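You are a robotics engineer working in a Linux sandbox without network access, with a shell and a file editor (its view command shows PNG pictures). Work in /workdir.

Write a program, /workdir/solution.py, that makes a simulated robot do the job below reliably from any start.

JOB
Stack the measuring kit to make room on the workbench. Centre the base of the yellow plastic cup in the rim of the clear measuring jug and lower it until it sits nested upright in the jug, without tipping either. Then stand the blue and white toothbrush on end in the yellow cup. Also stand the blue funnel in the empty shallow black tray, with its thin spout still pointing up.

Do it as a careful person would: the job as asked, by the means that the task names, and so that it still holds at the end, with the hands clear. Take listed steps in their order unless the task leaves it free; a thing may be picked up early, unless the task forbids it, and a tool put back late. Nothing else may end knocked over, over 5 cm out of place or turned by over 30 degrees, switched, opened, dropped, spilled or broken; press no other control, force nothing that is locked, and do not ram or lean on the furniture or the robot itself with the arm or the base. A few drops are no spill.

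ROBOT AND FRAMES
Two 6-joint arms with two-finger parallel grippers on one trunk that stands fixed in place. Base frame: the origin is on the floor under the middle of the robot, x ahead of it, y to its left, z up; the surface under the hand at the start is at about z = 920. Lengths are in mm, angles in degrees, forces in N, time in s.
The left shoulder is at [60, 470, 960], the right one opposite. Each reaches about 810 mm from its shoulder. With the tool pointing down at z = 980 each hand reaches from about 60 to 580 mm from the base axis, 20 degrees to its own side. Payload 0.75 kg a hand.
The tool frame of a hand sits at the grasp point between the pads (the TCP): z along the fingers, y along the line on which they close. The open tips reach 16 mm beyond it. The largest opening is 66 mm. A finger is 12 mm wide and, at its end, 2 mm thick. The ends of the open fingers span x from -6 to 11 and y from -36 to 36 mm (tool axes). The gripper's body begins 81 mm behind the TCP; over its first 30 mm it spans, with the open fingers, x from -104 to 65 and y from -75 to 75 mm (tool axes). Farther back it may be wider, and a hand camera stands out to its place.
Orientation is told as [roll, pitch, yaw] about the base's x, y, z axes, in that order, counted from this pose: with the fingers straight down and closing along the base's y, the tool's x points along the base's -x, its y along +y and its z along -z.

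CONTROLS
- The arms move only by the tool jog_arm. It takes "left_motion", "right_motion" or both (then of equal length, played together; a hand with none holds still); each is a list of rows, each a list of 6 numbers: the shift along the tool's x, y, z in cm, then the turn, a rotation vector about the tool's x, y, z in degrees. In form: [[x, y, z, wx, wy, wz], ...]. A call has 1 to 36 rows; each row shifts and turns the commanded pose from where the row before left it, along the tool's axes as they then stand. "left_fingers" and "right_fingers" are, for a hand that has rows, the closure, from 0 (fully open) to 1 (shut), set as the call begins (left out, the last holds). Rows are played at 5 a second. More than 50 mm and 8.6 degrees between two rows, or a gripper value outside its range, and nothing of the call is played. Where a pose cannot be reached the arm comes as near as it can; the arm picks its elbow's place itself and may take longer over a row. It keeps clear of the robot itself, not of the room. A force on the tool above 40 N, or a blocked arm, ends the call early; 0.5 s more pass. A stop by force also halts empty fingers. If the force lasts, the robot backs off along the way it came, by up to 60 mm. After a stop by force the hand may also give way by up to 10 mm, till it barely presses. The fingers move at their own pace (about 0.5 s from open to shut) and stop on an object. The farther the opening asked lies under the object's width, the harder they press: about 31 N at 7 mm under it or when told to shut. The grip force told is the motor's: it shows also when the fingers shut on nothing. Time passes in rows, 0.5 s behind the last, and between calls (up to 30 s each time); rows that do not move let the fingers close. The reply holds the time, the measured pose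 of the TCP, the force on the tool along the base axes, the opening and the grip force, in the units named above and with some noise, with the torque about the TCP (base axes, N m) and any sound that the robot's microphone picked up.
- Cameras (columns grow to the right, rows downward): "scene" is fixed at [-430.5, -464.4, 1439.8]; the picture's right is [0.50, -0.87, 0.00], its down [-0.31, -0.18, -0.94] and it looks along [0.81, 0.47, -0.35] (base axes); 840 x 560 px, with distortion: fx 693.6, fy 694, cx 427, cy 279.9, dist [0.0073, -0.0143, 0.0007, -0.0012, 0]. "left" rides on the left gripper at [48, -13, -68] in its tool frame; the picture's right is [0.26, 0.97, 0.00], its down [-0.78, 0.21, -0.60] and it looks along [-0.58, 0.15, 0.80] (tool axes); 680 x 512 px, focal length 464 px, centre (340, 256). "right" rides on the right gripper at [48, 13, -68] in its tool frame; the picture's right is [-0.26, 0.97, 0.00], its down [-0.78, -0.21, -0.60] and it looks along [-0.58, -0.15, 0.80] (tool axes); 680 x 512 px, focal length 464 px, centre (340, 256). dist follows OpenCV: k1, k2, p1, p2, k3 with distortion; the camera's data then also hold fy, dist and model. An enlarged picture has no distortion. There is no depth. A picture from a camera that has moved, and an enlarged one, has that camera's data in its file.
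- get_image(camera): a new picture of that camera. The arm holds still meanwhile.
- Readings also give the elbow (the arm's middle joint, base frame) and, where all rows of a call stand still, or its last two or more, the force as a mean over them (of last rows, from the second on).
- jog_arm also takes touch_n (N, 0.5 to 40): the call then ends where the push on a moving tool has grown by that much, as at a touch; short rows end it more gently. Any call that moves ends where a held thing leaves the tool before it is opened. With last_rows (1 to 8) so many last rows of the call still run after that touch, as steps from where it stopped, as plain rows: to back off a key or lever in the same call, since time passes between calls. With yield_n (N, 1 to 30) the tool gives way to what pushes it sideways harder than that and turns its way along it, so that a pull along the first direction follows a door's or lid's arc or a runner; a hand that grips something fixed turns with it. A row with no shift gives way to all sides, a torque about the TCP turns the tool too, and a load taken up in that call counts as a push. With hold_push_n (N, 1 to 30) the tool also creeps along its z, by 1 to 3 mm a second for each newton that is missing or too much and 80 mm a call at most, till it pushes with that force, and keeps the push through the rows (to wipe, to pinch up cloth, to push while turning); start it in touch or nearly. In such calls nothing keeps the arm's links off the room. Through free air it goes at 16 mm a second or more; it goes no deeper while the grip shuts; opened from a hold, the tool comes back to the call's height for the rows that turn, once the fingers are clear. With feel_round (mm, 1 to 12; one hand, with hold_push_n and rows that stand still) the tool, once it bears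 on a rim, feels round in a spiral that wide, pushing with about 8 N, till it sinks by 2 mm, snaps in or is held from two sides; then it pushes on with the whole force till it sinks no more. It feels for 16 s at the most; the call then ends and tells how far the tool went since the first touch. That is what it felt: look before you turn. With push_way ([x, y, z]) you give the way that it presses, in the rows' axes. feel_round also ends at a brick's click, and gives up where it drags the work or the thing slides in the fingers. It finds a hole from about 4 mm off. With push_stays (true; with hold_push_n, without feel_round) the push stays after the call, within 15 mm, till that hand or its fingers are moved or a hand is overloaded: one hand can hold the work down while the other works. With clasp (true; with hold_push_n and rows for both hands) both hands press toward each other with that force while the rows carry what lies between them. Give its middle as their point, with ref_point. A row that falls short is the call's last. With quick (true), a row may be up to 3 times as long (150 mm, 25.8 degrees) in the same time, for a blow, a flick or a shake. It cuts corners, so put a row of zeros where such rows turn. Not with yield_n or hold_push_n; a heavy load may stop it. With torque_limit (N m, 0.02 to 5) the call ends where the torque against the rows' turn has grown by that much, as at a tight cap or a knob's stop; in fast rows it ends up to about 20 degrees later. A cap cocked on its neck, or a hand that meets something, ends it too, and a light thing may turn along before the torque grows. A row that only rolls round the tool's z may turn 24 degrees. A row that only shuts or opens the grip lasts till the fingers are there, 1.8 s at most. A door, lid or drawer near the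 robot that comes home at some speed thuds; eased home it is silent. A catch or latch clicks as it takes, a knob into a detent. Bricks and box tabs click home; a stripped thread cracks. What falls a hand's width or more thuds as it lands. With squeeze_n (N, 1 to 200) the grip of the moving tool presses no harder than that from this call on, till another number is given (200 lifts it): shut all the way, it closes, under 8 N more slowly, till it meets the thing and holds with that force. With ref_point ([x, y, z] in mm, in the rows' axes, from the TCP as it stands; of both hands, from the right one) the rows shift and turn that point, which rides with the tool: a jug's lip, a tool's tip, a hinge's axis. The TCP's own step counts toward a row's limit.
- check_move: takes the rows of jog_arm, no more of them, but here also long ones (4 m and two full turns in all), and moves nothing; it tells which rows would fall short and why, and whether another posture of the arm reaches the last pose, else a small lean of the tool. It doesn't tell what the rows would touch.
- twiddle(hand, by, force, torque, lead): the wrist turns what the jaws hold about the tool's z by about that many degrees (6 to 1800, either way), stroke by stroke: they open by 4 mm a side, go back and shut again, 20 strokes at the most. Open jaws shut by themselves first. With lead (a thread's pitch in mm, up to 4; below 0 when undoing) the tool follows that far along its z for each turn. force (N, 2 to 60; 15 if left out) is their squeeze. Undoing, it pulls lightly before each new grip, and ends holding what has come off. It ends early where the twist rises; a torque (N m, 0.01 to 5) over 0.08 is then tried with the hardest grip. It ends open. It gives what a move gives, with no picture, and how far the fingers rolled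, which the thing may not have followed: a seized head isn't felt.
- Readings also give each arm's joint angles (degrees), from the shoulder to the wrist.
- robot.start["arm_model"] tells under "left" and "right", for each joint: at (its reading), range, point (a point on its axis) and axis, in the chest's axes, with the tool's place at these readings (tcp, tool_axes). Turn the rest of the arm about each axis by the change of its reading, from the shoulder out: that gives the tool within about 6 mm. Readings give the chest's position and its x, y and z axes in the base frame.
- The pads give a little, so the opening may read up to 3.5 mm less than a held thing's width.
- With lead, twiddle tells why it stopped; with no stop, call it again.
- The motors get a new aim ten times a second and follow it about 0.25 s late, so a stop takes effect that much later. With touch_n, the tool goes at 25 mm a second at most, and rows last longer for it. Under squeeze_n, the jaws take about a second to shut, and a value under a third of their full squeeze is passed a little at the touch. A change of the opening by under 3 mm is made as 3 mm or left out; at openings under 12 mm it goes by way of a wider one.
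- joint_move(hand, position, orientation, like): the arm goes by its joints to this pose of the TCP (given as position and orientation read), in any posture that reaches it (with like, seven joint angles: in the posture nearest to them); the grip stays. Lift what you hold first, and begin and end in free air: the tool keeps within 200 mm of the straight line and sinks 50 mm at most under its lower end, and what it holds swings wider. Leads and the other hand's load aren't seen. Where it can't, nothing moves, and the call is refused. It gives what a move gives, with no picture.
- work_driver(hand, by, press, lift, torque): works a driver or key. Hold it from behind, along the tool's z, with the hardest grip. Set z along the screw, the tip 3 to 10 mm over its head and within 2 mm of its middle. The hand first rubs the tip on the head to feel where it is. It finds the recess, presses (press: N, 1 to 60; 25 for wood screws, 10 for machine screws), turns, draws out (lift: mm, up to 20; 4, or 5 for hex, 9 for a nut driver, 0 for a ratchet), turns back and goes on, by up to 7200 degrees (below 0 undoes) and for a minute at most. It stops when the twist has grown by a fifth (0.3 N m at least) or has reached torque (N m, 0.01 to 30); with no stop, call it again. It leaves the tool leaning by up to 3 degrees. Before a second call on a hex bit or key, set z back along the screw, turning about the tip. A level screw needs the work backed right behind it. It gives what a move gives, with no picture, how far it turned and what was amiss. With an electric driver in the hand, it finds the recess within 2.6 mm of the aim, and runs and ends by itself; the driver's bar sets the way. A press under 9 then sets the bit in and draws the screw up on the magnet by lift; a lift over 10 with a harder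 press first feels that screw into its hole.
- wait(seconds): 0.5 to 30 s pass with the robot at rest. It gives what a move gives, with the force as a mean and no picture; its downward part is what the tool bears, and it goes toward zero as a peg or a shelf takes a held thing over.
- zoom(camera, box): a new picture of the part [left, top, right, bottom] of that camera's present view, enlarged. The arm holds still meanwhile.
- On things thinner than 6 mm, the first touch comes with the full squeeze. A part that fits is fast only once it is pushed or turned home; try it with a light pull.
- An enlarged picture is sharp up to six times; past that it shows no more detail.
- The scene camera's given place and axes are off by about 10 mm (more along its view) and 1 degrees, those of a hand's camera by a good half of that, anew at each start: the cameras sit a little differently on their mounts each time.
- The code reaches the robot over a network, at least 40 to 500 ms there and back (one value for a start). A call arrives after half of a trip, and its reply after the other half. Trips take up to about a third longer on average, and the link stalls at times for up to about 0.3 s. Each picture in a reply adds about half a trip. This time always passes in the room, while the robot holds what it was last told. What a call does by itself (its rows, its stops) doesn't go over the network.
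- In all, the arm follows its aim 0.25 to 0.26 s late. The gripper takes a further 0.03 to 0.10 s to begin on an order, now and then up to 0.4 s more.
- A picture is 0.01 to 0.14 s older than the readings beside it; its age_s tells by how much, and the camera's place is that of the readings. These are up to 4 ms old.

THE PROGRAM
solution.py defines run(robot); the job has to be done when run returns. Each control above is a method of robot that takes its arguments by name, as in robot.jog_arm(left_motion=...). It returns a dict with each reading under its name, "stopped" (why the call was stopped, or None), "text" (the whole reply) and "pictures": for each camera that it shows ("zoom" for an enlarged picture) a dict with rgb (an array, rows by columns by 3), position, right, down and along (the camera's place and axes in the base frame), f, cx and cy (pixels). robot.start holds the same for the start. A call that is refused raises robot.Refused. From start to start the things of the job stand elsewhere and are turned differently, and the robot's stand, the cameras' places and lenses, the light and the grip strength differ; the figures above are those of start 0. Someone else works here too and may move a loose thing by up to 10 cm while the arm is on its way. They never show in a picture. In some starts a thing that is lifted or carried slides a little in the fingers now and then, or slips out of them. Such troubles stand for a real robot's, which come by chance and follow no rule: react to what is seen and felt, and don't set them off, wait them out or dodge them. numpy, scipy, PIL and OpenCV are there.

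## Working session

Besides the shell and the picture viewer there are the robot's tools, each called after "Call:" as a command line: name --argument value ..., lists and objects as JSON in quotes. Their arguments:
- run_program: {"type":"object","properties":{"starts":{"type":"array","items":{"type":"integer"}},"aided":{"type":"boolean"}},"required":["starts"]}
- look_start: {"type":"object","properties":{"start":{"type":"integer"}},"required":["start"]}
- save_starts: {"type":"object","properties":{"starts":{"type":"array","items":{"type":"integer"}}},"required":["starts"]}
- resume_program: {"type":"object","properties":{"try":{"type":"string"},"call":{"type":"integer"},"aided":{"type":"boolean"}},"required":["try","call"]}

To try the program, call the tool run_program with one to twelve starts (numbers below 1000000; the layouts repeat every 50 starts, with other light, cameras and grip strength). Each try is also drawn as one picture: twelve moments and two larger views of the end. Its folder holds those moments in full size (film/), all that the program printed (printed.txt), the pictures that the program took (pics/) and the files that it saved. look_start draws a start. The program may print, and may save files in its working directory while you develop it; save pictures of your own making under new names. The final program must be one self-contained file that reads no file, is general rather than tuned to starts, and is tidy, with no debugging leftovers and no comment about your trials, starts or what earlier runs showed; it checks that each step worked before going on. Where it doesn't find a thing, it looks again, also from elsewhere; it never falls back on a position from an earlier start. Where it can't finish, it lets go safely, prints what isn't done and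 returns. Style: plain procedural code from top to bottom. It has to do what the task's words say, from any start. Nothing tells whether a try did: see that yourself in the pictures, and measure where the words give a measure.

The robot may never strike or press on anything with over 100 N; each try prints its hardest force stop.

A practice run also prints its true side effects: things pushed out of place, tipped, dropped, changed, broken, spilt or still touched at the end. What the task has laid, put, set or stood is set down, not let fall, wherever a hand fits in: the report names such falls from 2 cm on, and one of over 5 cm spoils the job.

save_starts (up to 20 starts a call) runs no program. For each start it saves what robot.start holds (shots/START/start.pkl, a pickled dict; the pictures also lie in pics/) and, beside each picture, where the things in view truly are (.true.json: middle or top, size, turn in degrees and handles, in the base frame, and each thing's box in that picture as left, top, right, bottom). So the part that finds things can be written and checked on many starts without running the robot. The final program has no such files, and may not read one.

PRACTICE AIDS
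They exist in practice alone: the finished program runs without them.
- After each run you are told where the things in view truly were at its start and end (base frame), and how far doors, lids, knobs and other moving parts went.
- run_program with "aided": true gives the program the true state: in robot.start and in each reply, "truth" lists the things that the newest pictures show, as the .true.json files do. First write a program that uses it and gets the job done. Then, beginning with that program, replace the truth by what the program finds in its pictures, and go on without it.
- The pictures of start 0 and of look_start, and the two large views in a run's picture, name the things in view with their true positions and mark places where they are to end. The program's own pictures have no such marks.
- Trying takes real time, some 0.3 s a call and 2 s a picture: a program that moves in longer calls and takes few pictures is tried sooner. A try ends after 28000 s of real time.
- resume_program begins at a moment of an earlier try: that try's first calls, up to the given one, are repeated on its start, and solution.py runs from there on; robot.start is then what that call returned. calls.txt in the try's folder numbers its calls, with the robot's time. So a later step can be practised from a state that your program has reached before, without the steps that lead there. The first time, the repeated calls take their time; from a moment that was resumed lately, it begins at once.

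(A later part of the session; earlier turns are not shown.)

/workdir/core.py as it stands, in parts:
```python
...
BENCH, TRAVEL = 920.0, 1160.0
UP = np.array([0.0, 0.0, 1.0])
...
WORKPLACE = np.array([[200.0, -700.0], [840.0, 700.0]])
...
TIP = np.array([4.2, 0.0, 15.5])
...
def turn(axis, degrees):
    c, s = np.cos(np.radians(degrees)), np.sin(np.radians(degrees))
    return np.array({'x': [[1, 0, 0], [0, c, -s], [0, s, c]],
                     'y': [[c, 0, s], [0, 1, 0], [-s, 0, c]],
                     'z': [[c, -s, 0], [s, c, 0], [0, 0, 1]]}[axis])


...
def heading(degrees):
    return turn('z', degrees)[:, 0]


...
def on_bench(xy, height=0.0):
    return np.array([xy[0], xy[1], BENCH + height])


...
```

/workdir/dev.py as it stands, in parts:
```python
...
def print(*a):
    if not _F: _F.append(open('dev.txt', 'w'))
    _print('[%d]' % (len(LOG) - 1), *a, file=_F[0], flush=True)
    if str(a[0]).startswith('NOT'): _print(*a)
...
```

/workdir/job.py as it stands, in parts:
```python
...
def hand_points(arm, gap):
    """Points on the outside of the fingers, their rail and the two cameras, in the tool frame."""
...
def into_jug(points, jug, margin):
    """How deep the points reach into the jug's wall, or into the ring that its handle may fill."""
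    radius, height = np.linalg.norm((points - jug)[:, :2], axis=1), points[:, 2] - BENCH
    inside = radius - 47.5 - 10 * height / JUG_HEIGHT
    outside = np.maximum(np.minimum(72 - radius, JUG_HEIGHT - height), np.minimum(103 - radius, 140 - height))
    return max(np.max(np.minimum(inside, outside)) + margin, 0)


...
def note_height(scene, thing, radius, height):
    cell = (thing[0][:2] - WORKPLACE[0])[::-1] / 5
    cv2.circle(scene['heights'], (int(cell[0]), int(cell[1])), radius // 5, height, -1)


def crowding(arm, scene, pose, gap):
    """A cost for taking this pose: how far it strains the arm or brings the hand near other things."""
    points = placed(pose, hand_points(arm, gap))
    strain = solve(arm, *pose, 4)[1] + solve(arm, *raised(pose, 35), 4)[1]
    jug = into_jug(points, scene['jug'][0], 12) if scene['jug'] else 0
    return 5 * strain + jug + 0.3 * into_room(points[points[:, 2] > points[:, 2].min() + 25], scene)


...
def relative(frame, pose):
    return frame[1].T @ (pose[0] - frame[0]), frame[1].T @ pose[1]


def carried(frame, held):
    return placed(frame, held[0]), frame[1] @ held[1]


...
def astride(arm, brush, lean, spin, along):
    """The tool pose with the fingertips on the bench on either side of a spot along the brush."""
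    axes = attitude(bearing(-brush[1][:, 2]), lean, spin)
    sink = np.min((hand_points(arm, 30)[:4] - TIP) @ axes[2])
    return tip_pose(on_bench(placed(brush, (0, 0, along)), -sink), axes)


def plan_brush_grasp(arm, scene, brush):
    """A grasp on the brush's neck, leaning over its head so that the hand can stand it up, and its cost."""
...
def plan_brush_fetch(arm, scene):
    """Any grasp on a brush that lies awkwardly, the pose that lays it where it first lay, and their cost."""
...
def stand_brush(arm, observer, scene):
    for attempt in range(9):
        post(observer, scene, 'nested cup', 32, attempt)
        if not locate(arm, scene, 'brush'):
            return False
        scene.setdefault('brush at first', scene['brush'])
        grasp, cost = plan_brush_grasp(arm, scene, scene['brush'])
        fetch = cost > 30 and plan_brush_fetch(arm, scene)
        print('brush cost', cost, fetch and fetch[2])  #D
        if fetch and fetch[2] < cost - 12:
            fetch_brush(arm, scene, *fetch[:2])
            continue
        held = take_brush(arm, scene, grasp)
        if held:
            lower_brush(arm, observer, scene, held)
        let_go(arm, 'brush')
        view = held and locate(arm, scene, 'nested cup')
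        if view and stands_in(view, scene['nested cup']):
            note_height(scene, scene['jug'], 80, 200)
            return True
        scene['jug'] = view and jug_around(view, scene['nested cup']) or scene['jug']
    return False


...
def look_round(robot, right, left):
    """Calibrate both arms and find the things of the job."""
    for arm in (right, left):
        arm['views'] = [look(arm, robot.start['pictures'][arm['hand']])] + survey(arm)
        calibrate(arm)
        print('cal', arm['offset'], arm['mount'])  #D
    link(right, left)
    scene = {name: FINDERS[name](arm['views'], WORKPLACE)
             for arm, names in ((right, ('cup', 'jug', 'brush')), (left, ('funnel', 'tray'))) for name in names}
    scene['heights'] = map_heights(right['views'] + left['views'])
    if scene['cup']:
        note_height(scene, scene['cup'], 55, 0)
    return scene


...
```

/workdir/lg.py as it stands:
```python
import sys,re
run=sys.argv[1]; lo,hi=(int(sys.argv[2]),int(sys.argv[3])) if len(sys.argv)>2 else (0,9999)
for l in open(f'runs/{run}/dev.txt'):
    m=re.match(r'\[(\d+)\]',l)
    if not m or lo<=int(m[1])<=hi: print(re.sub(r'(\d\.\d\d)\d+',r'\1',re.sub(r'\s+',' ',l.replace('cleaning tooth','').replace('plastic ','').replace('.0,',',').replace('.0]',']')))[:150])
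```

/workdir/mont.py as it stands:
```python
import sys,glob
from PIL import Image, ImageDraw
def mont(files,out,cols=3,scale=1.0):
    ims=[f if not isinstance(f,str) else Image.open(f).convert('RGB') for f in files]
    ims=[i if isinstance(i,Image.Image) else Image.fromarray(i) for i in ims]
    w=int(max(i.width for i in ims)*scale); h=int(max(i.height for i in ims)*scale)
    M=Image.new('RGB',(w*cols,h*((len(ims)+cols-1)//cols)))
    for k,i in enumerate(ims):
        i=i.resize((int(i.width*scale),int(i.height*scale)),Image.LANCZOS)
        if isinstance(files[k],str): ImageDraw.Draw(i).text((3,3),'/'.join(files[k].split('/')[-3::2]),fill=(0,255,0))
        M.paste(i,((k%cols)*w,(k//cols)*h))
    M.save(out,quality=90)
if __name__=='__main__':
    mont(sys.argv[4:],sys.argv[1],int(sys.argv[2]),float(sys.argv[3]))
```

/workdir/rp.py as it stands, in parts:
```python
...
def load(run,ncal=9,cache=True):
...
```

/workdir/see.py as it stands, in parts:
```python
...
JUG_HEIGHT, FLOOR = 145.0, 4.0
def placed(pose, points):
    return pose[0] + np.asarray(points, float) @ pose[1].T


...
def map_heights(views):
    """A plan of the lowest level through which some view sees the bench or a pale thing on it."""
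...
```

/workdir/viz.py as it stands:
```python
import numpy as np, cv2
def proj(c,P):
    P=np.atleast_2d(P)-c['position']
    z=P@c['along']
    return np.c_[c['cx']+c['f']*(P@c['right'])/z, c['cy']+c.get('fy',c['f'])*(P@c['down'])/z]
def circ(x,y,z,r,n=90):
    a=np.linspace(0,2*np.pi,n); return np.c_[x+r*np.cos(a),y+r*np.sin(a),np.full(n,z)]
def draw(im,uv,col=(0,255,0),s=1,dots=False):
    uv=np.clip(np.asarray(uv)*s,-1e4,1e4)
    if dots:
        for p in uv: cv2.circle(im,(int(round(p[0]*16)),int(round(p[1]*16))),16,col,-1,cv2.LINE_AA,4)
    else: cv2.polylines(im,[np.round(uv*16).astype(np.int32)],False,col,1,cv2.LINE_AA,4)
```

```bash
cd /workdir && python3 lg.py 022_start46 32 135 | grep -v "T funnel\|T brush" | head -70; python3 lg.py 022_start45 40 75 | grep -v " T "
```

```text
[32] cal [ 0. -0.2 0.4 -0.2 1.9 0.3] [-1.5 8. 4.1 0.7 -0.4 -0.2] 
[38] post jug [-1.6 -1.6 0. ] 
[41] close cup 107 1.01 [-0.6 0.2 0.1] 0.0 
[44] close cup 105 1.0 [0.1 0.1 0. ] 0.0 
[46] T cup [532, -335, 970] tilt 1 yaw -54.0 
[47] T cup [532, -335, 989] tilt 1 yaw -55.0 
[48] in hand 1 95 1.03 [ 11.3 -27.5 97.4] [ -4.5 -4.2 -57. ] was [ 10.8 -28.2 98. ] [ -4.1 -4.4 -57. ] gap 2.4 
[49] T cup [536, -333, 1160] tilt 12 yaw -55.0 
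[50] T cup [385, -183, 1129] tilt 1 yaw -43.0 
[51] in hand 1 96 1.04 [ 10.8 -27.7 97.9] [ -4.2 -4.2 -57. ] was [ 11.3 -27.5 97.4] [ -4.5 -4.2 -57. ] gap 2.4 
[52] watch jug [-0.8 -0. 0. ] False 
[53] T cup [384, -185, 1027] tilt 0 yaw -46.0 
[54] in hand 1 97 1.04 [ 11. -27.4 97.6] [ -4.3 -4.3 -57. ] was [ 10.8 -27.7 97.9] [ -4.2 -4.2 -57. ] gap 2.4 
[55] T cup [391, -186, 988] tilt 5 yaw -43.0 
[56] T cup [392, -188, 976] tilt 6 yaw -44.0 
[56] T measuring jug [389, -170, 992] tilt 0 yaw 83.0 
[56] down [-0.2 0.7 2.1] 
[57] T cup [391, -187, 976] tilt 4 yaw -44.0 
[58] T cup [389, -185, 974] tilt 0 yaw -45.0 
[64] post nested cup [-1.4 1.2 0. ] 
[66] brush cost 32.65 33.98 
[69] close brush 136 0.91 [0.5 0.1 0. ] 90.0 
[70] T cup [411, -155, 975] tilt 1 yaw -31.0 
[70] T jug^ [409, -153, 925] tilt None yaw 97.0 
[70] T measuring jug [408, -139, 994] tilt 1 yaw 97.0 
[70] right arm stopped: stopped in row 8 (right hand): the force on the tool passed its limit at 40 N (the readings are from after the stop); the comm
[71] T cup [410, -154, 974] tilt 0 yaw -31.0 
[71] T jug^ [409, -153, 924] tilt None yaw 97.0 
[71] T measuring jug [407, -138, 992] tilt 0 yaw 97.0 
[73] post nested cup [-22.6 -29.9 0. ] 
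[75] brush cost 31.99 33.94 
[78] close brush 138 0.91 [-0.3 0.4 0. ] 90.0 
[81] close brush 64 0.84 [-0.7 -0.4 0. ] 90.0 
[83] brush down [-0.4 0.2 1.1] 35.0 
[84] brush up [-0.3 0.1 1.3] 
[89] T jug^ [408, -153, 924] tilt None yaw 97.0 
[89] watch nested cup [23.4 29.2 0. ] False 
[89] the nested cup has moved 
[89] brush in hand 0.89 [41.7 -0.1 41. ] [-46.6 -0.2 -33.3] was [42.1 -0.1 41.2] [-46.9 -0.2 -33. ] gap 7.6 
[91] watch nested cup [-0.2 -0. 0. ] False 
[91] brush in hand 0.87 [42.3 -0.1 41.1] [-47. -0.2 -32.7] was [41.7 -0.1 41. ] [-46.6 -0.2 -33.3] gap 7.6 
[93] down [ 1.3 -0.9 1.6] 
[98] stands 0.75 99.16 
[100] in tray None 920.11 
[104] post tray [1.6 3.8 0. ] 
[107] close funnel 81 0.72 [0.6 0. 0.8] 0.0 
[111] close funnel 68 0.61 [ 1.3 -0.9 -1.5] 0.0 
[116] in hand 1 83 0.66 [ 23.4 0.4 102.1] [-11.4 -0.1 -56.2] was [ 23.9 -0.5 103.4] [-12.8 -0.1 -55.8] gap 16.0 
[119] watch tray [-0.3 -0.7 0. ] False 
[120] in hand 1 112 0.6 [ 25.5 0. 100.4] [-10.8 -0.2 -56.3] was [ 23.4 0.4 102.1] [-11.4 -0.1 -56.2] gap 16.0 
[123] down [-0.2 -0.8 4.2] 
[127] in tray [64.3 58.2 3.2] 923.19 
[130] done: the cup nested in the jug 
[130] done: the toothbrush stood in the cup 
[130] done: the funnel stood in the tray 
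[41] close cup 103 0.99 [0.3 0.2 0. ] 0.0 
[47] close cup 65 0.94 [ 0. -0. 0.] 0.0 
[51] in hand 1 28 0.85 [ 17.7 -26.3 95. ] [-10.6 -5. -56.1] was [ 19.4 -28.2 96.6] [ -9.9 -4.6 -56.3] gap 3.3 
[54] in hand 1 28 0.68 [ 14.1 -26. 104.8] [ -7.4 -6.9 -56.4] was [ 17.7 -26.3 95. ] [-10.6 -5. -56.1] gap 3.3 
[55] watch jug [0. 0. 0.] False 
[57] in hand 1 31 0.65 [ 12.9 -26.8 109. ] [ -6.6 -7. -56.5] was [ 14.1 -26. 104.8] [ -7.4 -6.9 -56.4] gap 3.3 
[58] watch jug [0. 0. 0.] False 
[60] in hand 1 24 0.6 [ 12.7 -25.9 106.8] [ -6.3 -7.3 -56.5] was [ 12.9 -26.8 109. ] [ -6.6 -7. -56.5] gap 3.3 
[64] down [ 1.6 0.2 -0.5] 
[72] post nested cup [-2.1 3.8 0. ] 
[74] brush cost 3.53 False 
```

```bash
cd /workdir && sed -n '/^def note_height/,/^def raised/p' solution.py; sed -n '/^def hand_points/,/^def /p' solution.py | head -0; sed -n '/^def plan_brush_descent/,/^def plan_funnel_place/p' solution.py; sed -n '/^def map_heights/,/^def note_height/p' solution.py | head -50
```

```text
def note_height(scene, thing, radius, height):
    cell = (thing[0][:2] - WORKPLACE[0])[::-1] / 5
    cv2.circle(scene['heights'], (int(cell[0]), int(cell[1])), radius // 5, height, -1)


def crowding(arm, scene, pose, gap):
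    """A cost for taking this pose: how far it strains the arm or brings the hand near other things."""
    points = placed(pose, hand_points(arm, gap))
    strain = solve(arm, *pose, 4)[1] + solve(arm, *raised(pose, 35), 4)[1]
    jug = into_jug(points, scene['jug'][0], 12) if scene['jug'] else 0
    return 5 * strain + jug + 0.3 * into_room(points[points[:, 2] > points[:, 2].min() + 25], scene)


def raised(pose, height):
def plan_brush_descent(arm, scene, held, start):
    """Tool poses that bring the brush's end from over the jug's rim to the cup's floor, and their cost."""
    hand, end, axis = hand_points(arm, 24), placed(held, (0, 0, -95)), held[1][:, 2]
    cup, jug, q = scene['nested cup'][0], scene['jug'][0], solve(arm, *start)[0]
    facing, options = bearing(cup - arm['shoulder']), []
    level = unit(UP - axis[2] * axis)
    for yaw, slant in product(facing + np.arange(-45, 46, 15), (10, 15, 20)):
        upright = np.c_[heading(yaw), heading(yaw + 90), UP] @ np.array([level, np.cross(axis, level), axis])
        poses, foot = [], 25 - 96 * np.tan(np.radians(slant))
        for height, part in ((165, 0), (110, 0), (60, 0.5), (25, 0.9), (6, 1)):
            axes = rotation((8 + part * (slant - 8)) * heading(yaw + 90)) @ upright
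            poses.append((on_bench(cup, height) + part * foot * heading(yaw) - axes @ end, axes))
        strain = sum(solve(arm, *pose, 4)[1] for pose in poses)
        points = placed(poses[-1], hand)
        low = max(BENCH + 70 - points[:, 2].min(), 0)
        swing = np.abs(solve(arm, *poses[0])[0] - q).max()
        awkward = abs(yaw - facing) / 15 + (slant - 10) / 2 + swing / 60
        options.append((5 * strain + 2 * into_jug(points, jug, 6) + 0.2 * low + awkward, poses))
    return min(options, key=lambda option: option[0])[::-1]


def astride(arm, brush, lean, spin, along):
    """The tool pose with the fingertips on the bench on either side of a spot along the brush."""
    axes = attitude(bearing(-brush[1][:, 2]), lean, spin)
    sink = np.min((hand_points(arm, 30)[:4] - TIP) @ axes[2])
    return tip_pose(on_bench(placed(brush, (0, 0, along)), -sink), axes)


def plan_brush_grasp(arm, scene, brush):
    """A grasp on the brush's neck, leaning over its head so that the hand can stand it up, and its cost."""
    options = []
    for lean, spin in product(range(0, 36, 5), (0, 180)):
        grasp = astride(arm, brush, lean, spin, 46)
        later = plan_brush_descent(arm, scene, relative(grasp, brush), grasp)[1]
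        options.append((crowding(arm, scene, grasp, 30) + later + abs(lean - 25) / 5, grasp))
    return min(options, key=lambda option: option[0])[::-1]


def plan_brush_fetch(arm, scene):
    """Any grasp on a brush that lies awkwardly, the pose that lays it where it first lay, and their cost."""
    options = []
    for flip in (0, 180):
        home = scene['brush at first'][0], turn('z', flip) @ scene['brush at first'][1]
        later = plan_brush_grasp(arm, scene, home)[1]
        for way in product(range(-50, 51, 10), (0, 180), (-55, -20, 46)):
            grasp, place = astride(arm, scene['brush'], *way), astride(arm, home, *way)
            cost = crowding(arm, scene, grasp, 30) + crowding(arm, scene, place, 30) + later + abs(way[0]) / 15
            options.append((grasp, place, cost))
    return min(options, key=lambda option: option[2])


def plan_funnel_place(arm, scene, held):
def map_heights(views):
    """A plan of the lowest level through which some view sees the bench or a pale thing on it."""
    heights = np.full(((WORKPLACE[1] - WORKPLACE[0]) / 5).astype(int), 300, np.float32)
    for view in views:
        low = morph((wood_mask(view) | (hues(view)[2] > 140)) & ~view['arm']['fingers'], cv2.MORPH_OPEN, 9)
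        for level in range(0, 260, 20):
            clear = plan(view, low, BENCH + level, 5) > 0.99
            heights[clear] = np.minimum(heights[clear], level)
    heights[:np.argmax(np.mean(heights == 0, axis=1) > 0.7) + 10] = 0
    return cv2.dilate(heights, np.ones((7, 7), np.uint8))


# ---------------------------------------------------------------- planning

def hand_points(arm, gap):
    """Points on the outside of the fingers, their rail and the two cameras, in the tool frame."""
    fingers = [(x, side * (gap / 2 + 1.5 + 0.445 * min(h, 58)), 15.5 - h) for h in range(0, 90, 4)
               for x in (-1 - 0.4 * h, 9 + 0.25 * h) for side in (-1, 1)]
    boxes = [[(-20, 20), (-77, -40, 40, 77), (-73, -110)], [(-130, -104, -60), (-25, 25), (-100, -150)],
             [(37, 60), (13 * arm['side'] - 11, 13 * arm['side'] + 11), (-57, -80)]]
    return np.vstack([fingers] + [np.array(np.meshgrid(*box)).reshape(3, -1).T for box in boxes])


def into_jug(points, jug, margin):
    """How deep the points reach into the jug's wall, or into the ring that its handle may fill."""
    radius, height = np.linalg.norm((points - jug)[:, :2], axis=1), points[:, 2] - BENCH
    inside = radius - 47.5 - 10 * height / JUG_HEIGHT
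    outside = np.maximum(np.minimum(72 - radius, JUG_HEIGHT - height), np.minimum(103 - radius, 140 - height))
    return max(np.max(np.minimum(inside, outside)) + margin, 0)


def into_room(points, scene):
    """How deep the points reach into what stands on the bench."""
    ground = map_coordinates(scene['heights'], ((points[:, :2] - WORKPLACE[0]) / 5).T, order=0)
    return max(np.max(BENCH + ground + 10 - points[:, 2]), 0)


def note_height(scene, thing, radius, height):
```

```bash
cd /workdir && python3 - <<'E'
import pickle,numpy as np
from mont import mont
import glob
L=pickle.load(open('runs/022_start46/log.pkl','rb'))
for k in range(66,73):
    n,a,r=L[k]
    print(k,n,r.get('t'),r.get('right_position'),r.get('right_orientation'),r.get('right_contact_force'),r.get('right_wrist_torque'),len(a.get('right_motion',[])))
import cv2
ims=[]
for k in (66,69,73):
    for h,p in L[k][2]['pictures'].items(): ims.append(cv2.imdecode(p['rgb'],1))
from PIL import Image
fs=sorted(glob.glob('runs/022_start46/film/*.png')); print(fs)
mont(ims+[fs[5],fs[6],fs[7]],'v/a.jpg',3,0.8)
E
```

```text
66 get_image None None None None None 0
67 jog_arm 122.6 [351.8, -345.3, 1175.5] [-1.8, 6.7, 25.2] [-12.7, -6.1, -13.1] [0.24, -0.2, 0.06] 30
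68 jog_arm 125.4 [357.1, -343.6, 1010.3] [-0.2, 33.0, 25.0] [1.7, 2.6, 6.0] [-0.15, 0.3, -0.04] 11
69 get_image None None None None None 0
70 jog_arm 128.0 [407.8, -317.2, 989.7] [4.0, 28.6, 31.7] [8.8, 2.7, 1.7] [0.15, -0.33, 0.02] 8
71 jog_arm 131.0 [401.2, -318.2, 1173.5] [-0.3, 3.7, 30.5] [-2.9, -2.5, -10.6] [0.23, -0.25, 0.07] 12
72 jog_arm 132.5 [401.1, -318.2, 1174.0] [-0.4, 3.6, 30.5] [-2.2, -2.1, -8.7] [0.19, -0.23, 0.06] 0
['runs/022_start46/film/00_0s.png', 'runs/022_start46/film/01_22s.png', 'runs/022_start46/film/02_34s.png', 'runs/022_start46/film/03_56s.png', 'runs/022_start46/film/04_76s.png', 'runs/022_start46/film/05_89s.png', 'runs/022_start46/film/06_111s.png', 'runs/022_start46/film/07_131s.png', 'runs/022_start46/film/08_156s.png', 'runs/022_start46/film/09_192s.png', 'runs/022_start46/film/10_220s.png', 'runs/022_start46/film/11_267s.png']
```

View /workdir/v/a.jpg

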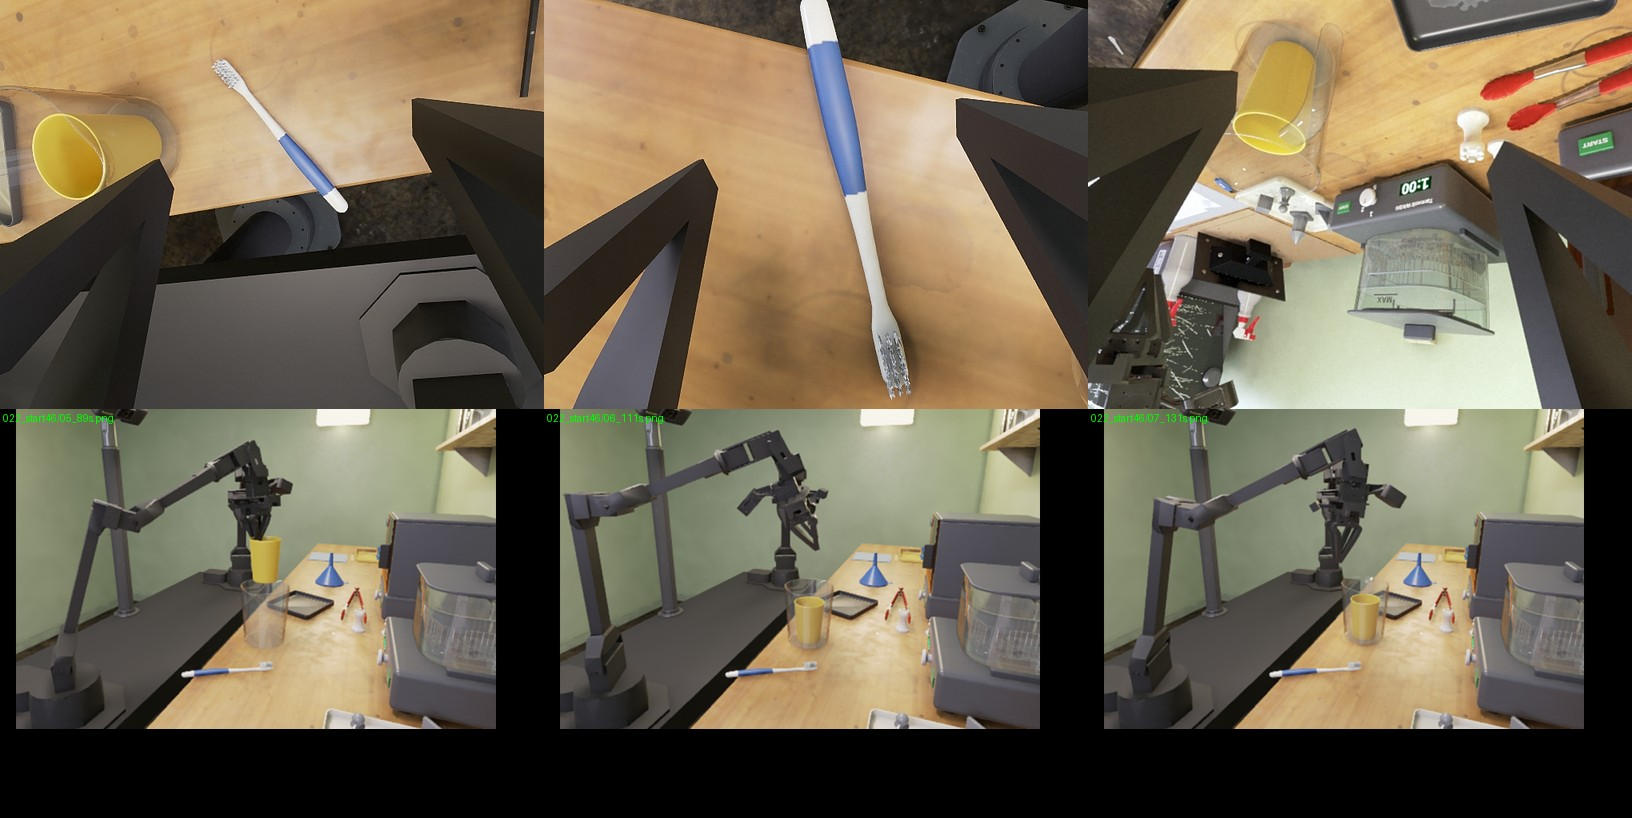

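```bash
cd /workdir && cat pd.py | head -50; python3 -c "
import pickle
L=pickle.load(open('layouts.pkl','rb')); print(type(L),len(L)); k=list(L)[0] if isinstance(L,dict) else 0; print(k,L[k])
S=pickle.load(open('stands.pkl','rb')); print(type(S),len(S))
"; ls shots | wc -l; ls shots | tr '\n' ' '; grep -h "brush cost" runs/0[12]*/dev.txt | awk '{printf "%.0f/%s ", $4, substr($5,1,4)}'
```

```text
import sys
from rp import *
for f in ('core','see','job'): exec(open(f+'.py').read())
LAY=pickle.load(open('layouts.pkl','rb'))
A0,V0=load('010_start0'); arm=A0['right']; arm['offset']=np.zeros(6)
H=map_heights(A0['right']['views']+A0['left']['views'])*0
src=open('job.py').read(); src=src[src.index('def plan_descent'):src.index('def plan_cup_grasp')]
def clear(points,jug):
    radius, height = np.linalg.norm((points - jug)[:, :2], axis=1), points[:, 2] - BENCH
    inside = radius - 47.5 - 10 * height / JUG_HEIGHT
    outside = np.maximum(np.minimum(72 - radius, JUG_HEIGHT - height), np.minimum(103 - radius, 125 - height))
    return -np.max(np.minimum(inside, outside))
def trial(name,*reps):
    s=src
    for a,b in reps: assert a in s; s=s.replace(a,b)
    exec(s,globals()); out=[]
    for l in [LAY[k] for k in range(0,20,2)]:
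        def P(n,z=0): t=l[n]; return on_bench(t.get('centre',t.get('top')),z),np.eye(3)
        sc={'cup':P('plastic cup'),'heights':H}; sc['jug']=P('jug^') if 'jug^' in l else P('measuring jug') if 'measuring jug' in l else (on_bench((420,-90)),np.eye(3))
        g=plan_cup_grasp(arm,sc); held=relative(g,sc['cup']); poses,cost=plan_descent(arm,held,sc['jug'][0]); c=carried(poses[-1],held)
        out.append([apart(c,sc['jug']),angle(c[1][:,2],UP),min(clear(placed(p,hand_points(arm,6)),sc['jug'][0]) for p in poses),min(clear(placed(carried(p,held),CUP[0][1]),sc['jug'][0]) for p in poses),placed(g,TIP)[2]-BENCH,angle(g[1][:,2],-UP)])
    print(name); print(np.array(out).T)
if __name__=='__main__':
    trial('now')
    m="touch = [into_jug(placed(pose, points), jug, 6) for points in (hand, cup)]"
    trial('5/3',(m,"touch = [into_jug(placed(pose, hand), jug, 5), into_jug(placed(pose, cup), jug, 3)]"))
    trial('5/3 x3',(m,"touch = [into_jug(placed(pose, hand), jug, 5), into_jug(placed(pose, cup), jug, 3)]"),("x[:2] / (2 if height > 130 else 5)","x[:2] / 2.5"))
<class 'list'> 20
0 {'plastic cup': {'name': 'plastic cup', 'centre': [450.0, -270.0, 970.0], 'size': [74.0, 72.0, 100.0], 'yaw': -90.0, 'tilt': 0, 'foot_top_z': [920.0, 1020.0]}, 'jug^': {'name': 'jug', 'top': [411.0, -86.0, 924.0], 'size': [72.0, 72.0], 'yaw': 126.0}, 'cleaning toothbrush': {'name': 'cleaning toothbrush', 'centre': [332.0, -357.0, 928.0], 'size': [190.0, 15.0, 17.0], 'yaw': 171.0, 'tilt': 0, 'foot_top_z': [920.0, 937.0], 'handles': [[369.0, -363.0, 924.0]]}, 'beaker^': {'name': 'beaker', 'top': [450.0, -270.0, 924.0], 'size': [39.0, 39.0], 'yaw': -90.0}, 'funnel': {'name': 'funnel', 'centre': [376.0, 361.0, 982.0], 'size': [135.0, 115.0, 125.0], 'yaw': 55.0, 'tilt': 0, 'foot_top_z': [920.0, 1045.0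]}, 'draining tray^': {'name': 'draining tray', 'top': [404.0, 136.0, 922.0], 'size': [150.0, 140.0], 'yaw': 88.0}, 'hex key': {'name': 'hex key', 'centre': [350.0, -490.0, 922.0], 'size': [95.0, 36.0, 5.0], 'yaw': -10.0, 'tilt': 0, 'foot_top_z': [920.0, 925.0], 'handles': [[338.0, -503.0, 922.0]]}, 'usb stick': {'name': 'usb stick', 'centre': [490.0, -510.0, 924.0], 'size': [58.0, 18.0, 9.0], 'yaw': -30.0, 'tilt': 0, 'foot_top_z': [920.0, 929.0]}, 'wet cube': {'name': 'wet cube', 'centre': [570.0, -480.0, 939.0], 'size': [30.0, 30.0, 30.0], 'yaw': -70.0, 'tilt': 0, 'foot_top_z': [924.0, 954.0]}, 'wet pawn': {'name': 'wet pawn', 'centre': [570.0, -400.0, 949.0], 'size': [32.0, 32.0, 50.0], 'yaw': -90.0, 'tilt': 0, 'foot_top_z': [924.0, 974.0]}, 'smudged paper towel': {'name': 'smudged paper towel', 'centre': [374.0, -736.0, 922.0], 'corners': [[547.0, -640.0, 923.0], [278.0, -563.0, 923.0], [208.0, -832.0, 896.0], [470.0, -909.0, 923.0]], 'top_z': 924.0, 'own_corners': [[278.0, -563.0, 923.0], [208.0, -832.0, 896.0], [470.0, -909.0, 923.0], [547.0, -640.0, 923.0]], 'lies_open': 1.0}, 'drip tray': {'name': 'drip tray', 'centre': [630.0, -440.0, 929.0], 'size': [170.0, 220.0, 18.0], 'yaw': -90.0, 'tilt': 0, 'foot_top_z': [920.0, 938.0]}, 'washer start key': {'name': 'washer start key', 'centre': [619.0, -275.0, 966.0], 'handles': [[617.0, -275.0, 966.0]], 'moves': 'slides', 'axis': [1.0, 0.0, 0.0], 'now': -0.0, 'shut_open': [0.0, 2.0]}, 'silicone mat': {'name': 'silicone mat', 'centre': [418.0, -797.0, 921.0], 'corners': [[582.0, -568.0, 921.0], [270.0, -557.0, 921.0], [254.0, -1026.0, 921.0], [566.0, -1037.0, 921.0]], 'top_z': 921.0, 'own_corners': [[270.0, -557.0, 921.0], [254.0, -1026.0, 921.0], [566.0, -1037.0, 921.0], [582.0, -568.0, 921.0]], 'lies_open': 1.0}, 'draining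 tray': {'name': 'draining tray', 'centre': [404.0, 136.0, 929.0], 'size': [170.0, 160.0, 18.0], 'yaw': 88.0, 'tilt': 0, 'foot_top_z': [920.0, 938.0]}, 'curing box door': {'name': 'curing box door', 'centre': [624.0, 203.0, 1113.0], 'handles': [[607.0, 112.0, 1110.0]], 'moves': 'turns', 'axis': [0.0, 0.0, -1.0], 'pivot': [622.0, 334.0, 1005.0], 'now': 0.0, 'shut_open': [0.0, 110.0]}, 'measuring jug': {'name': 'measuring jug', 'centre': [402.0, -74.0, 992.0], 'size': [173.0, 120.0, 145.0], 'yaw': 126.0, 'tilt': 0, 'foot_top_z': [920.0, 1065.0], 'handles': [[355.0, -9.0, 1000.0]]}, 'washer timer dial': {'name': 'washer timer dial', 'centre': [608.0, -205.0, 966.0], 'handles': [[605.0, -205.0, 966.0]], 'moves': 'turns', 'axis': [1.0, 0.0, 0.0], 'pivot': [620.0, -205.0, 966.0], 'now': 0.0, 'shut_open': [0.0, 180.0]}, 'tongs': {'name': 'tongs', 'centre': [560.0, 179.0, 935.0], 'size': [269.0, 45.0, 30.0], 'yaw': -90.0, 'tilt': 0, 'foot_top_z': [920.0, 950.0], 'handles': [[545.0, 211.0, 935.0]]}, 'washed rook': {'name': 'washed rook', 'centre': [560.0, 10.0, 949.0], 'size': [38.0, 38.0, 58.0], 'yaw': -90.0, 'tilt': 0, 'foot_top_z': [920.0, 978.0]}, 'wash tub lid': {'name': 'wash tub lid', 'centre': [760.0, -191.0, 1152.0], 'size': [200.0, 200.0, 36.0], 'yaw': -90.0, 'tilt': 0, 'foot_top_z': [1134.0, 1170.0]}, 'wash basket': {'name': 'wash basket', 'centre': [760.0, -190.0, 1068.0], 'size': [136.0, 131.0, 118.0], 'yaw': -90.0, 'tilt': 0, 'foot_top_z': [1009.0, 1127.0]}, 'wash tub': {'name': 'wash tub', 'centre': [760.0, -190.0, 1073.0], 'size': [196.0, 196.0, 135.0], 'yaw': -90.0, 'tilt': 0, 'foot_top_z': [1005.0, 1140.0]}, 'washed pawn': {'name': 'washed pawn', 'centre': [635.0, 10.0, 945.0], 'size': [32.0, 32.0, 50.0], 'yaw': -90.0, 'tilt': 0, 'foot_top_z': [920.0, 970.0]}, 'wet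 bracket': {'name': 'wet bracket', 'centre': [670.0, -400.0, 946.0], 'size': [60.0, 40.0, 45.0], 'yaw': -50.0, 'tilt': 0, 'foot_top_z': [924.0, 969.0]}, 'curing box timer dial': {'name': 'curing box timer dial', 'centre': [608.0, 195.0, 966.0], 'handles': [[605.0, 195.0, 966.0]], 'moves': 'turns', 'axis': [1.0, 0.0, 0.0], 'pivot': [620.0, 195.0, 966.0], 'now': 0.0, 'shut_open': [0.0, 180.0]}, 'curing box start key': {'name': 'curing box start key', 'centre': [619.0, 125.0, 966.0], 'handles': [[617.0, 125.0, 966.0]], 'moves': 'slides', 'axis': [1.0, 0.0, 0.0], 'now': -0.0, 'shut_open': [0.0, 2.0]}}
<class 'list'> 52
20
0 1 10 11 12 13 14 15 16 17 18 19 2 3 4 5 6 7 8 9 2/Fals 2/Fals 2/Fals 2/Fals 2/Fals 2/Fals 3/Fals 5/Fals 2/Fals 2/Fals 2/Fals 3/Fals 3/Fals 3/Fals 3/Fals 2/Fals 22/Fals 3/Fals 3/Fals 3/Fals 4/Fals 3/Fals 12/Fals 3/Fals 18/Fals 8/Fals 69/4.85 10/Fals 2/Fals 2/Fals 2/Fals 29/Fals 29/Fals 2/Fals 2/Fals 3/Fals 5/Fals 2/Fals 8/Fals 3/Fals 7/Fals 11/Fals 3/Fals 2/Fals 2/Fals 27/Fals 29/Fals 50/2.67 3/Fals 2/Fals 7/Fals 2/Fals 4/Fals 3/Fals 4/Fals 33/33.9 32/33.9 
```

```bash
cd /workdir && cp job.py job_v6.py && python3 - <<'E'
s=open('job.py').read()
def rep(a,b):
    global s
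    assert s.count(a)==1,a
    s=s.replace(a,b)
rep('''def into_room(points, scene):''','''def onto_jug(points, jug):
    """How deep the points reach into the jug and its spout, taken as one solid."""
    radius, height = np.linalg.norm((points - jug)[:, :2], axis=1), points[:, 2] - BENCH
    return max(np.max(np.minimum(72 - radius, JUG_HEIGHT + 10 - height)), 0)


def into_room(points, scene):''')
rep('''    jug = into_jug(points, scene['jug'][0], 12) if scene['jug'] else 0
''','''    jug = into_jug(points, scene['jug'][0], 12) + 4 * onto_jug(points, scene['jug'][0]) if scene['jug'] else 0
''')
old=s[s.index('def plan_brush_fetch'):s.index('def plan_funnel_place')]
rep(old,'''def plan_brush_fetch(arm, scene):
    """Any grasp on a brush that lies awkwardly, the pose that lays it down where there is room, and their cost."""
    first, ways = scene['brush at first'], list(product(range(-50, 51, 10), (0, 180), (-55, -20, 46)))
    grasps, options = [astride(arm, scene['brush'], *way) for way in ways], []
    costs = [crowding(arm, scene, grasp, 30) + abs(way[0]) / 15 for grasp, way in zip(grasps, ways)]
    for shift, flip in product((0, 45, 90), (0, 180)):
        home = first[0] + [0, arm['side'] * shift, 0], turn('z', flip) @ first[1]
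        cost = plan_brush_grasp(arm, scene, home)[1] + shift / 30
        if shift:
            cost += 2 * into_room(placed(home, np.outer(np.arange(-95, 96, 10), UP)) + 2 * UP, scene)
        for k in np.argsort(costs)[:24]:
            place = astride(arm, home, *ways[k])
            options.append((grasps[k], place, costs[k] + crowding(arm, scene, place, 30) + cost))
    return min(options, key=lambda option: option[2])


''')
rep("fetch = cost > 30 and plan_brush_fetch(arm, scene)","fetch = cost > 18 and plan_brush_fetch(arm, scene)")
open('job.py','w').write(s)
E
grep -n "side=\|'side'" core.py | head -4; sed -n '/^def plan_funnel_place/,/^def plan_funnel_grasp/p' job.py; sed -n '/^def find_brush/,/^def /p' see.py
cat > th.py <<'E'
from rp import *
for f in ('core','see','job'): exec(open(f+'.py').read())
ims=[]
for run in ('022_start46','022_start40','022_start45'):
    A,V=load(run); H=map_heights(A['right']['views']+A['left']['views'])
    im=cv2.applyColorMap(np.clip(H*2.5,0,255).astype(np.uint8),cv2.COLORMAP_JET)[:,:150]
    im=cv2.resize(im,None,fx=4,fy=4,interpolation=0)
    T=V['right'][0]['truth']
    for v in V['right'][:9]: T={**T,**v['truth']}
    for n in ('hex key','usb stick','cleaning toothbrush','plastic cup'):
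        t=T[n]; c=np.array(t['centre']); d=heading(t['yaw'])*t['size'][0]/2
        p=[tuple(((x[:2]-WORKPLACE[0])[::-1]/5*4).astype(int)) for x in (c-d,c+d)]
        cv2.line(im,*p,(255,255,255),2)
    ims.append(im[::-1,::-1])
cv2.imwrite('v/a.jpg',np.hstack(ims))
E
python3 th.py
```

```text
122:    arm = dict(robot=robot, hand=hand, side=side, shoulder=shoulder, views=[], offset=np.zeros(6),
132:    hand, side = arm['hand'], arm['side']
365:    brightest = stack[-2][:, ::arm['side']]
376:    if arm['side'] < 0:
def plan_funnel_place(arm, scene, held):
    """The tool pose that stands the funnel in the tray with its tab towards a corner, and its cost."""
    tray, options = scene['tray'], []
    for corner in (42, 138, 222, 318):
        funnel = tray[1] @ turn('z', corner)
        axes = funnel @ held[1].T
        pose = tray[0] + FLOOR * UP - 3 * funnel[:, 0] - axes @ held[0], axes
        turned = abs(wrap(bearing(-axes[:, 0]) - bearing(tray[0] - arm['shoulder'])))
        options.append((crowding(arm, scene, pose, 30) + turned / 20, pose))
    return min(options, key=lambda option: option[0])[::-1]


def plan_funnel_grasp(arm, scene):
def find_brush(views, area):
    """The lying toothbrush's pose, with its z towards the head."""
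    blue, white = (np.maximum(evidence(views, name, 8, 2.5, area), -0.3) for name in ('blue', 'white'))
    yaws, scores = range(0, 360, 6), []
    for yaw in yaws:
        along, across = stencil(100, 2.5, yaw)
        line = ((np.abs(across) < 5) * 2.0 - (np.abs(np.abs(across) - 17) < 5)) * (np.abs(along) < 93)
        on_grip = np.abs(along + 35) < 35
        grip, rest = matched(blue, line * on_grip), matched(white, line * ~on_grip)
        scores.append(grip + rest + np.minimum(grip, 2 * rest))
    k, xy, _ = best_place(scores, 2.5, area)
    start = on_bench(xy, 5), turn('z', yaws[k]) @ turn('y', 90)
    pose, agree, share = fit(BRUSH, start, views, [10, 10, 0, 0, 0, 6], reaches=(12, 6, 3))
    return pose if agree > 25 and share > 0.5 else None


def shades(view):
```

View /workdir/v/a.jpg

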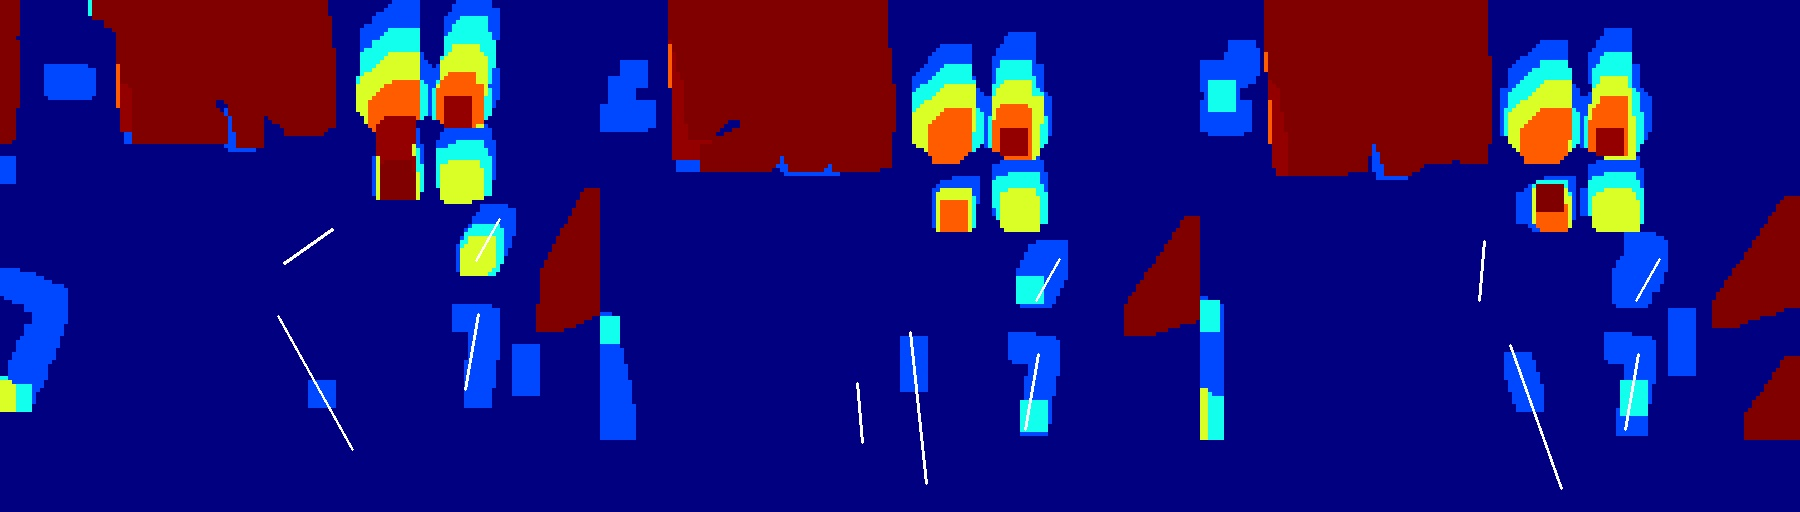

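```bash
cd /workdir && python3 - <<'E'
s=open('job.py').read()
def rep(a,b):
    global s
    assert s.count(a)==1,a
    s=s.replace(a,b)
rep('''def note_height(scene, thing, radius, height):
    cell = (thing[0][:2] - WORKPLACE[0])[::-1] / 5''','''def note_height(scene, point, radius, height):
    cell = (point[:2] - WORKPLACE[0])[::-1] / 5''')
rep("note_height(scene, scene['jug'], 80, 200)","note_height(scene, scene['jug'][0], 80, 200)")
rep('''    if scene['cup']:
        note_height(scene, scene['cup'], 55, 0)
''','''    for name, along, radius in (('cup', 0, 55), ('brush', -35, 55)):
        if scene[name]:
            note_height(scene, placed(scene[name], (0, 0, along)), radius, 0)
''')
open('job.py','w').write(s)
E
grep -n note_height job.py
cat > tb.py <<'E'
import sys,time
from rp import *
JOB=sys.argv[1]
for f in ('core.py','see.py',JOB): exec(open(f).read())
from multiprocessing import Pool
LAY=pickle.load(open('layouts.pkl','rb'))
A0,V0=load('010_start0'); arm=A0['right']; arm['offset']=np.zeros(6)
H0=map_heights(A0['right']['views']+A0['left']['views'])*0
C=[]
for k,l in enumerate(LAY):
    if 'jug^' in l: j,y=l['jug^']['top'][:2],l['jug^']['yaw']
    elif 'measuring jug' in l: y=l['measuring jug']['yaw']; j=(np.array(l['measuring jug']['centre'])-15*heading(y))[:2]
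    else: continue
    b=l['cleaning toothbrush']; C.append((k,j,y,b['centre'][:2],b['yaw'],l['hex key']['centre'][:2]))
for k,j,y,b,by,h in [(40,(368,-107),-41,(330,-348),-174,(350,-490)),(41,(389,-33),158,(400,-367),11,(400,-440)),(42,(438,-33),-119,(343,-288),-89,(350,-440)),(43,(387,-158),87,(381,-366),0,(400,-440)),(44,(611,-106),-179,(431,-405),-1,(450,-490)),(45,(503,-159),164,(319,-370),-160,(350,-490)),(46,(387,-184),83,(361,-344),29,(400,-540)),(47,(455,-105),154,(430,-350),121,(450,-490)),(48,(364,-93),136,(334,-410),89,(350,-540)),(49,(418,-124),-24,(368,-393),33,(350,-490))]: C.append((k,j,y,b,by,h))
rng=np.random.default_rng(1); M=[]
for c in C*8:
    k,j,y,b,by,h=c; b2=np.array(b)+rng.uniform(30,100)*heading(rng.uniform(0,360))[:2]; by2=by+rng.uniform(-30,30)
    line=b2+np.outer(np.linspace(-95,95,20),heading(by2)[:2]); d=np.linalg.norm(line-j,axis=1).min()
    if 85<d<160 and b2[0]>h[0]-45 and line[:,1].min()>h[1]+30: M.append((100+k,j,rng.uniform(0,360),b2,by2,h))
C+=M[:24]
def dense(gap):
    P=hand_points(arm,gap)[:-38]
    boxes=[[np.linspace(-20,20,3),np.linspace(-77,77,12),np.linspace(-73,-110,3)],[np.linspace(-130,-60,6),(-25,0,25),np.linspace(-100,-150,4)],[(37,60),(-24,-2),(-57,-80)]]
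    return np.vstack([P]+[np.array(np.meshgrid(*b)).reshape(3,-1).T for b in boxes])
def clear(P,j,y):
    d=(P[:,:2]-j); r=np.linalg.norm(d,axis=1); h=P[:,2]-BENCH
    body=np.maximum(r-50-10*h/145,h-145); u=d@heading(y)[:2]; w=np.abs(d@heading(y+90)[:2])
    hd=np.max([u-102,-u-72,w-11,h-145],axis=0)
    return min(body.min(),hd.min())
def path(brush,grasp,j,y):
    along=brush[1][:,2]; aside=((brush[0]-placed(grasp,TIP))@along-14)*(grasp[1][:,0]@along<0); far=80*UP+min(aside,0)*along
    offs=[far+30*UP]+[far*t+22*UP*(1-t) for t in (1,.75,.5,.25,0)]+[0*UP]
    return min(clear(placed(grasp,dense(66 if i<4 else 30))+o,j,y) for i,o in enumerate(offs))
def one(c):
    k,j,y,b,by,h=c; j=np.array(j,float); H=H0.copy()
    px=lambda p:tuple(int(v) for v in ((np.array(p[:2])-WORKPLACE[0])/5)[::-1])
    cv2.line(H,px((h[0]-47,h[1]+8)),px((h[0]+47,h[1]-8)),20,8); cv2.circle(H,px((h[0]+140,h[1]-20)),8,40,-1)
    cv2.rectangle(H,px((h[0]+250,h[1]+150)),px((839,h[1]+850)),250,-1); cv2.rectangle(H,px((h[0]+190,h[1]-20)),px((839,h[1]+120)),70,-1)
    brush=(on_bench(b,5),turn('z',by)@turn('y',90))
    sc={'jug':(on_bench(j),np.eye(3)),'nested cup':(on_bench(j,4),np.eye(3)),'heights':H,'brush':brush,'brush at first':brush}
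    t=time.time(); g,cost=plan_brush_grasp(arm,sc,brush); s='%d cost %.0f clear %.0f'%(k,cost,path(brush,g,j,y)); worst=path(brush,g,j,y)
    if cost>18 and JOB=='job.py':
        f=plan_brush_fetch(arm,sc)
        if f[2]<cost-12:
            new=carried(f[1],relative(f[0],brush)); g2,c2=plan_brush_grasp(arm,sc,new)
            cl=path(brush,f[0],j,y),clear(placed(f[1],dense(30)),j,y),path(new,g2,j,y); worst=min(cl)
            s+=' FETCH %.0f by %.0f flip %d then cost %.0f clear %.0f %.0f %.0f'%(f[2],new[0][1]-b[1],new[1][:,2]@brush[1][:,2]<0,c2,*cl)
        else: s+=' no fetch %.0f'%f[2]
        s+=' t %.0f'%(time.time()-t)
    return s,worst,cost
with Pool(2) as p:
    R=list(p.imap(one,C))
print(len(R),'cases; hits',sum(r[1]<0 for r in R),'under 8 mm',sum(r[1]<8 for r in R))
for s,w,c in R:
    if w<15 or c>18: print(s)
E
export OMP_NUM_THREADS=1; time python3 tb.py job_v6.py
```

```text
34:def note_height(scene, point, radius, height):
525:            note_height(scene, scene['jug'][0], 80, 200)
599:            note_height(scene, placed(scene[name], (0, 0, along)), radius, 0)
52 cases; hits 8 under 8 mm 10
15 cost 26 clear 44
16 cost 23 clear 39
44 cost 28 clear 180
46 cost 33 clear -8
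143 cost 16 clear 5
146 cost 37 clear -10
115 cost 39 clear -6
147 cost 29 clear -4
115 cost 39 clear 13
146 cost 31 clear -5
147 cost 40 clear -4
147 cost 34 clear 10
102 cost 40 clear 1
143 cost 43 clear -40
115 cost 38 clear -9
real	0m7.302s
user	0m12.034s
sys	0m0.251s
```

```bash
cd /workdir && export OMP_NUM_THREADS=1; time timeout 570 python3 tb.py job.py
```

```text
52 cases; hits 3 under 8 mm 5
15 cost 26 clear 44 FETCH 2 by 0 flip 1 then cost 2 clear 63 73 128 t 2
16 cost 23 clear 39 FETCH 3 by -0 flip 1 then cost 3 clear 83 63 120 t 2
44 cost 28 clear 180 no fetch 25 t 2
46 cost 118 clear -8 FETCH 50 by -0 flip 1 then cost 3 clear 28 -2 54 t 2
143 cost 16 clear 5
146 cost 52 clear -10 no fetch 43 t 1
115 cost 81 clear 26 FETCH 4 by 0 flip 1 then cost 2 clear 80 18 80 t 1
147 cost 57 clear 15 FETCH 3 by 0 flip 1 then cost 2 clear 53 43 87 t 2
115 cost 52 clear 25 FETCH 4 by 0 flip 1 then cost 2 clear 27 95 97 t 2
146 cost 41 clear 11 FETCH 4 by 0 flip 1 then cost 2 clear 54 46 78 t 2
147 cost 90 clear 22 FETCH 4 by -0 flip 1 then cost 2 clear 18 75 79 t 2
147 cost 38 clear 25 FETCH 2 by 0 flip 1 then cost 2 clear 50 63 104 t 2
102 cost 40 clear 1 FETCH 4 by 0 flip 1 then cost 3 clear 56 17 82 t 2
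143 cost 246 clear -41 no fetch 248 t 2
115 cost 45 clear -3 FETCH 3 by 0 flip 1 then cost 2 clear 28 6 59 t 2
real	0m17.228s
user	0m31.756s
sys	0m0.232s
```

```bash
cd /workdir && sed -n 119,124p core.py; sed -i "s/home = first\[0\] + \[0, arm\['side'\] \* shift, 0\]/home = first[0] - [0, arm['side'] * shift, 0]/" job.py; export OMP_NUM_THREADS=1; sed -i 's/C+=M\[:24\]/C+=M[:120]/; s/for c in C\*8:/for c in C*40:/; s/if w<15 or c>18: print(s)/if w<15 or "no fetch" in s or s[:3]=="46 ": print(s)/' tb.py; time timeout 570 python3 tb.py job.py; python3 tb.py job_v6.py | head -1
```

```text
def new_arm(robot, hand):
    side = 1 if hand == 'right' else -1
    shoulder = np.array(robot.start['chest position']) + robot.start['arm_model'][hand]['point'][1]
    arm = dict(robot=robot, hand=hand, side=side, shoulder=shoulder, views=[], offset=np.zeros(6),
               mount=np.zeros(6), way=np.zeros(6), fingers=None,
               lag=np.c_[[0.2 * side, 0.65, 0.25, -0.4 * side, 0.1, 0], [0.2, 1.0, 0.6, 0.5, 0.3, 0.3]],
148 cases; hits 2 under 8 mm 5
44 cost 28 clear 180 no fetch 25 t 2
46 cost 118 clear -8 FETCH 12 by -90 flip 0 then cost 2 clear 51 141 50 t 2
143 cost 16 clear 5
115 cost 45 clear -3 FETCH 3 by 0 flip 1 then cost 2 clear 28 6 59 t 2
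102 cost 76 clear -6 FETCH 5 by -0 flip 1 then cost 3 clear 4 18 35 t 1
146 cost 31 clear -11 no fetch 28 t 1
143 cost 21 clear -9 no fetch 35 t 1
147 cost 77 clear -7 FETCH 6 by 0 flip 1 then cost 2 clear 17 15 38 t 2
146 cost 64 clear -11 FETCH 4 by 0 flip 1 then cost 2 clear 27 11 43 t 2
116 cost 61 clear -4 FETCH 5 by 0 flip 1 then cost 3 clear 13 43 66 t 2
116 cost 86 clear 15 FETCH 10 by -45 flip 1 then cost 3 clear 61 13 109 t 2
148 cases; hits 30 under 8 mm 40
real	0m59.399s
user	1m54.666s
sys	0m0.252s
```

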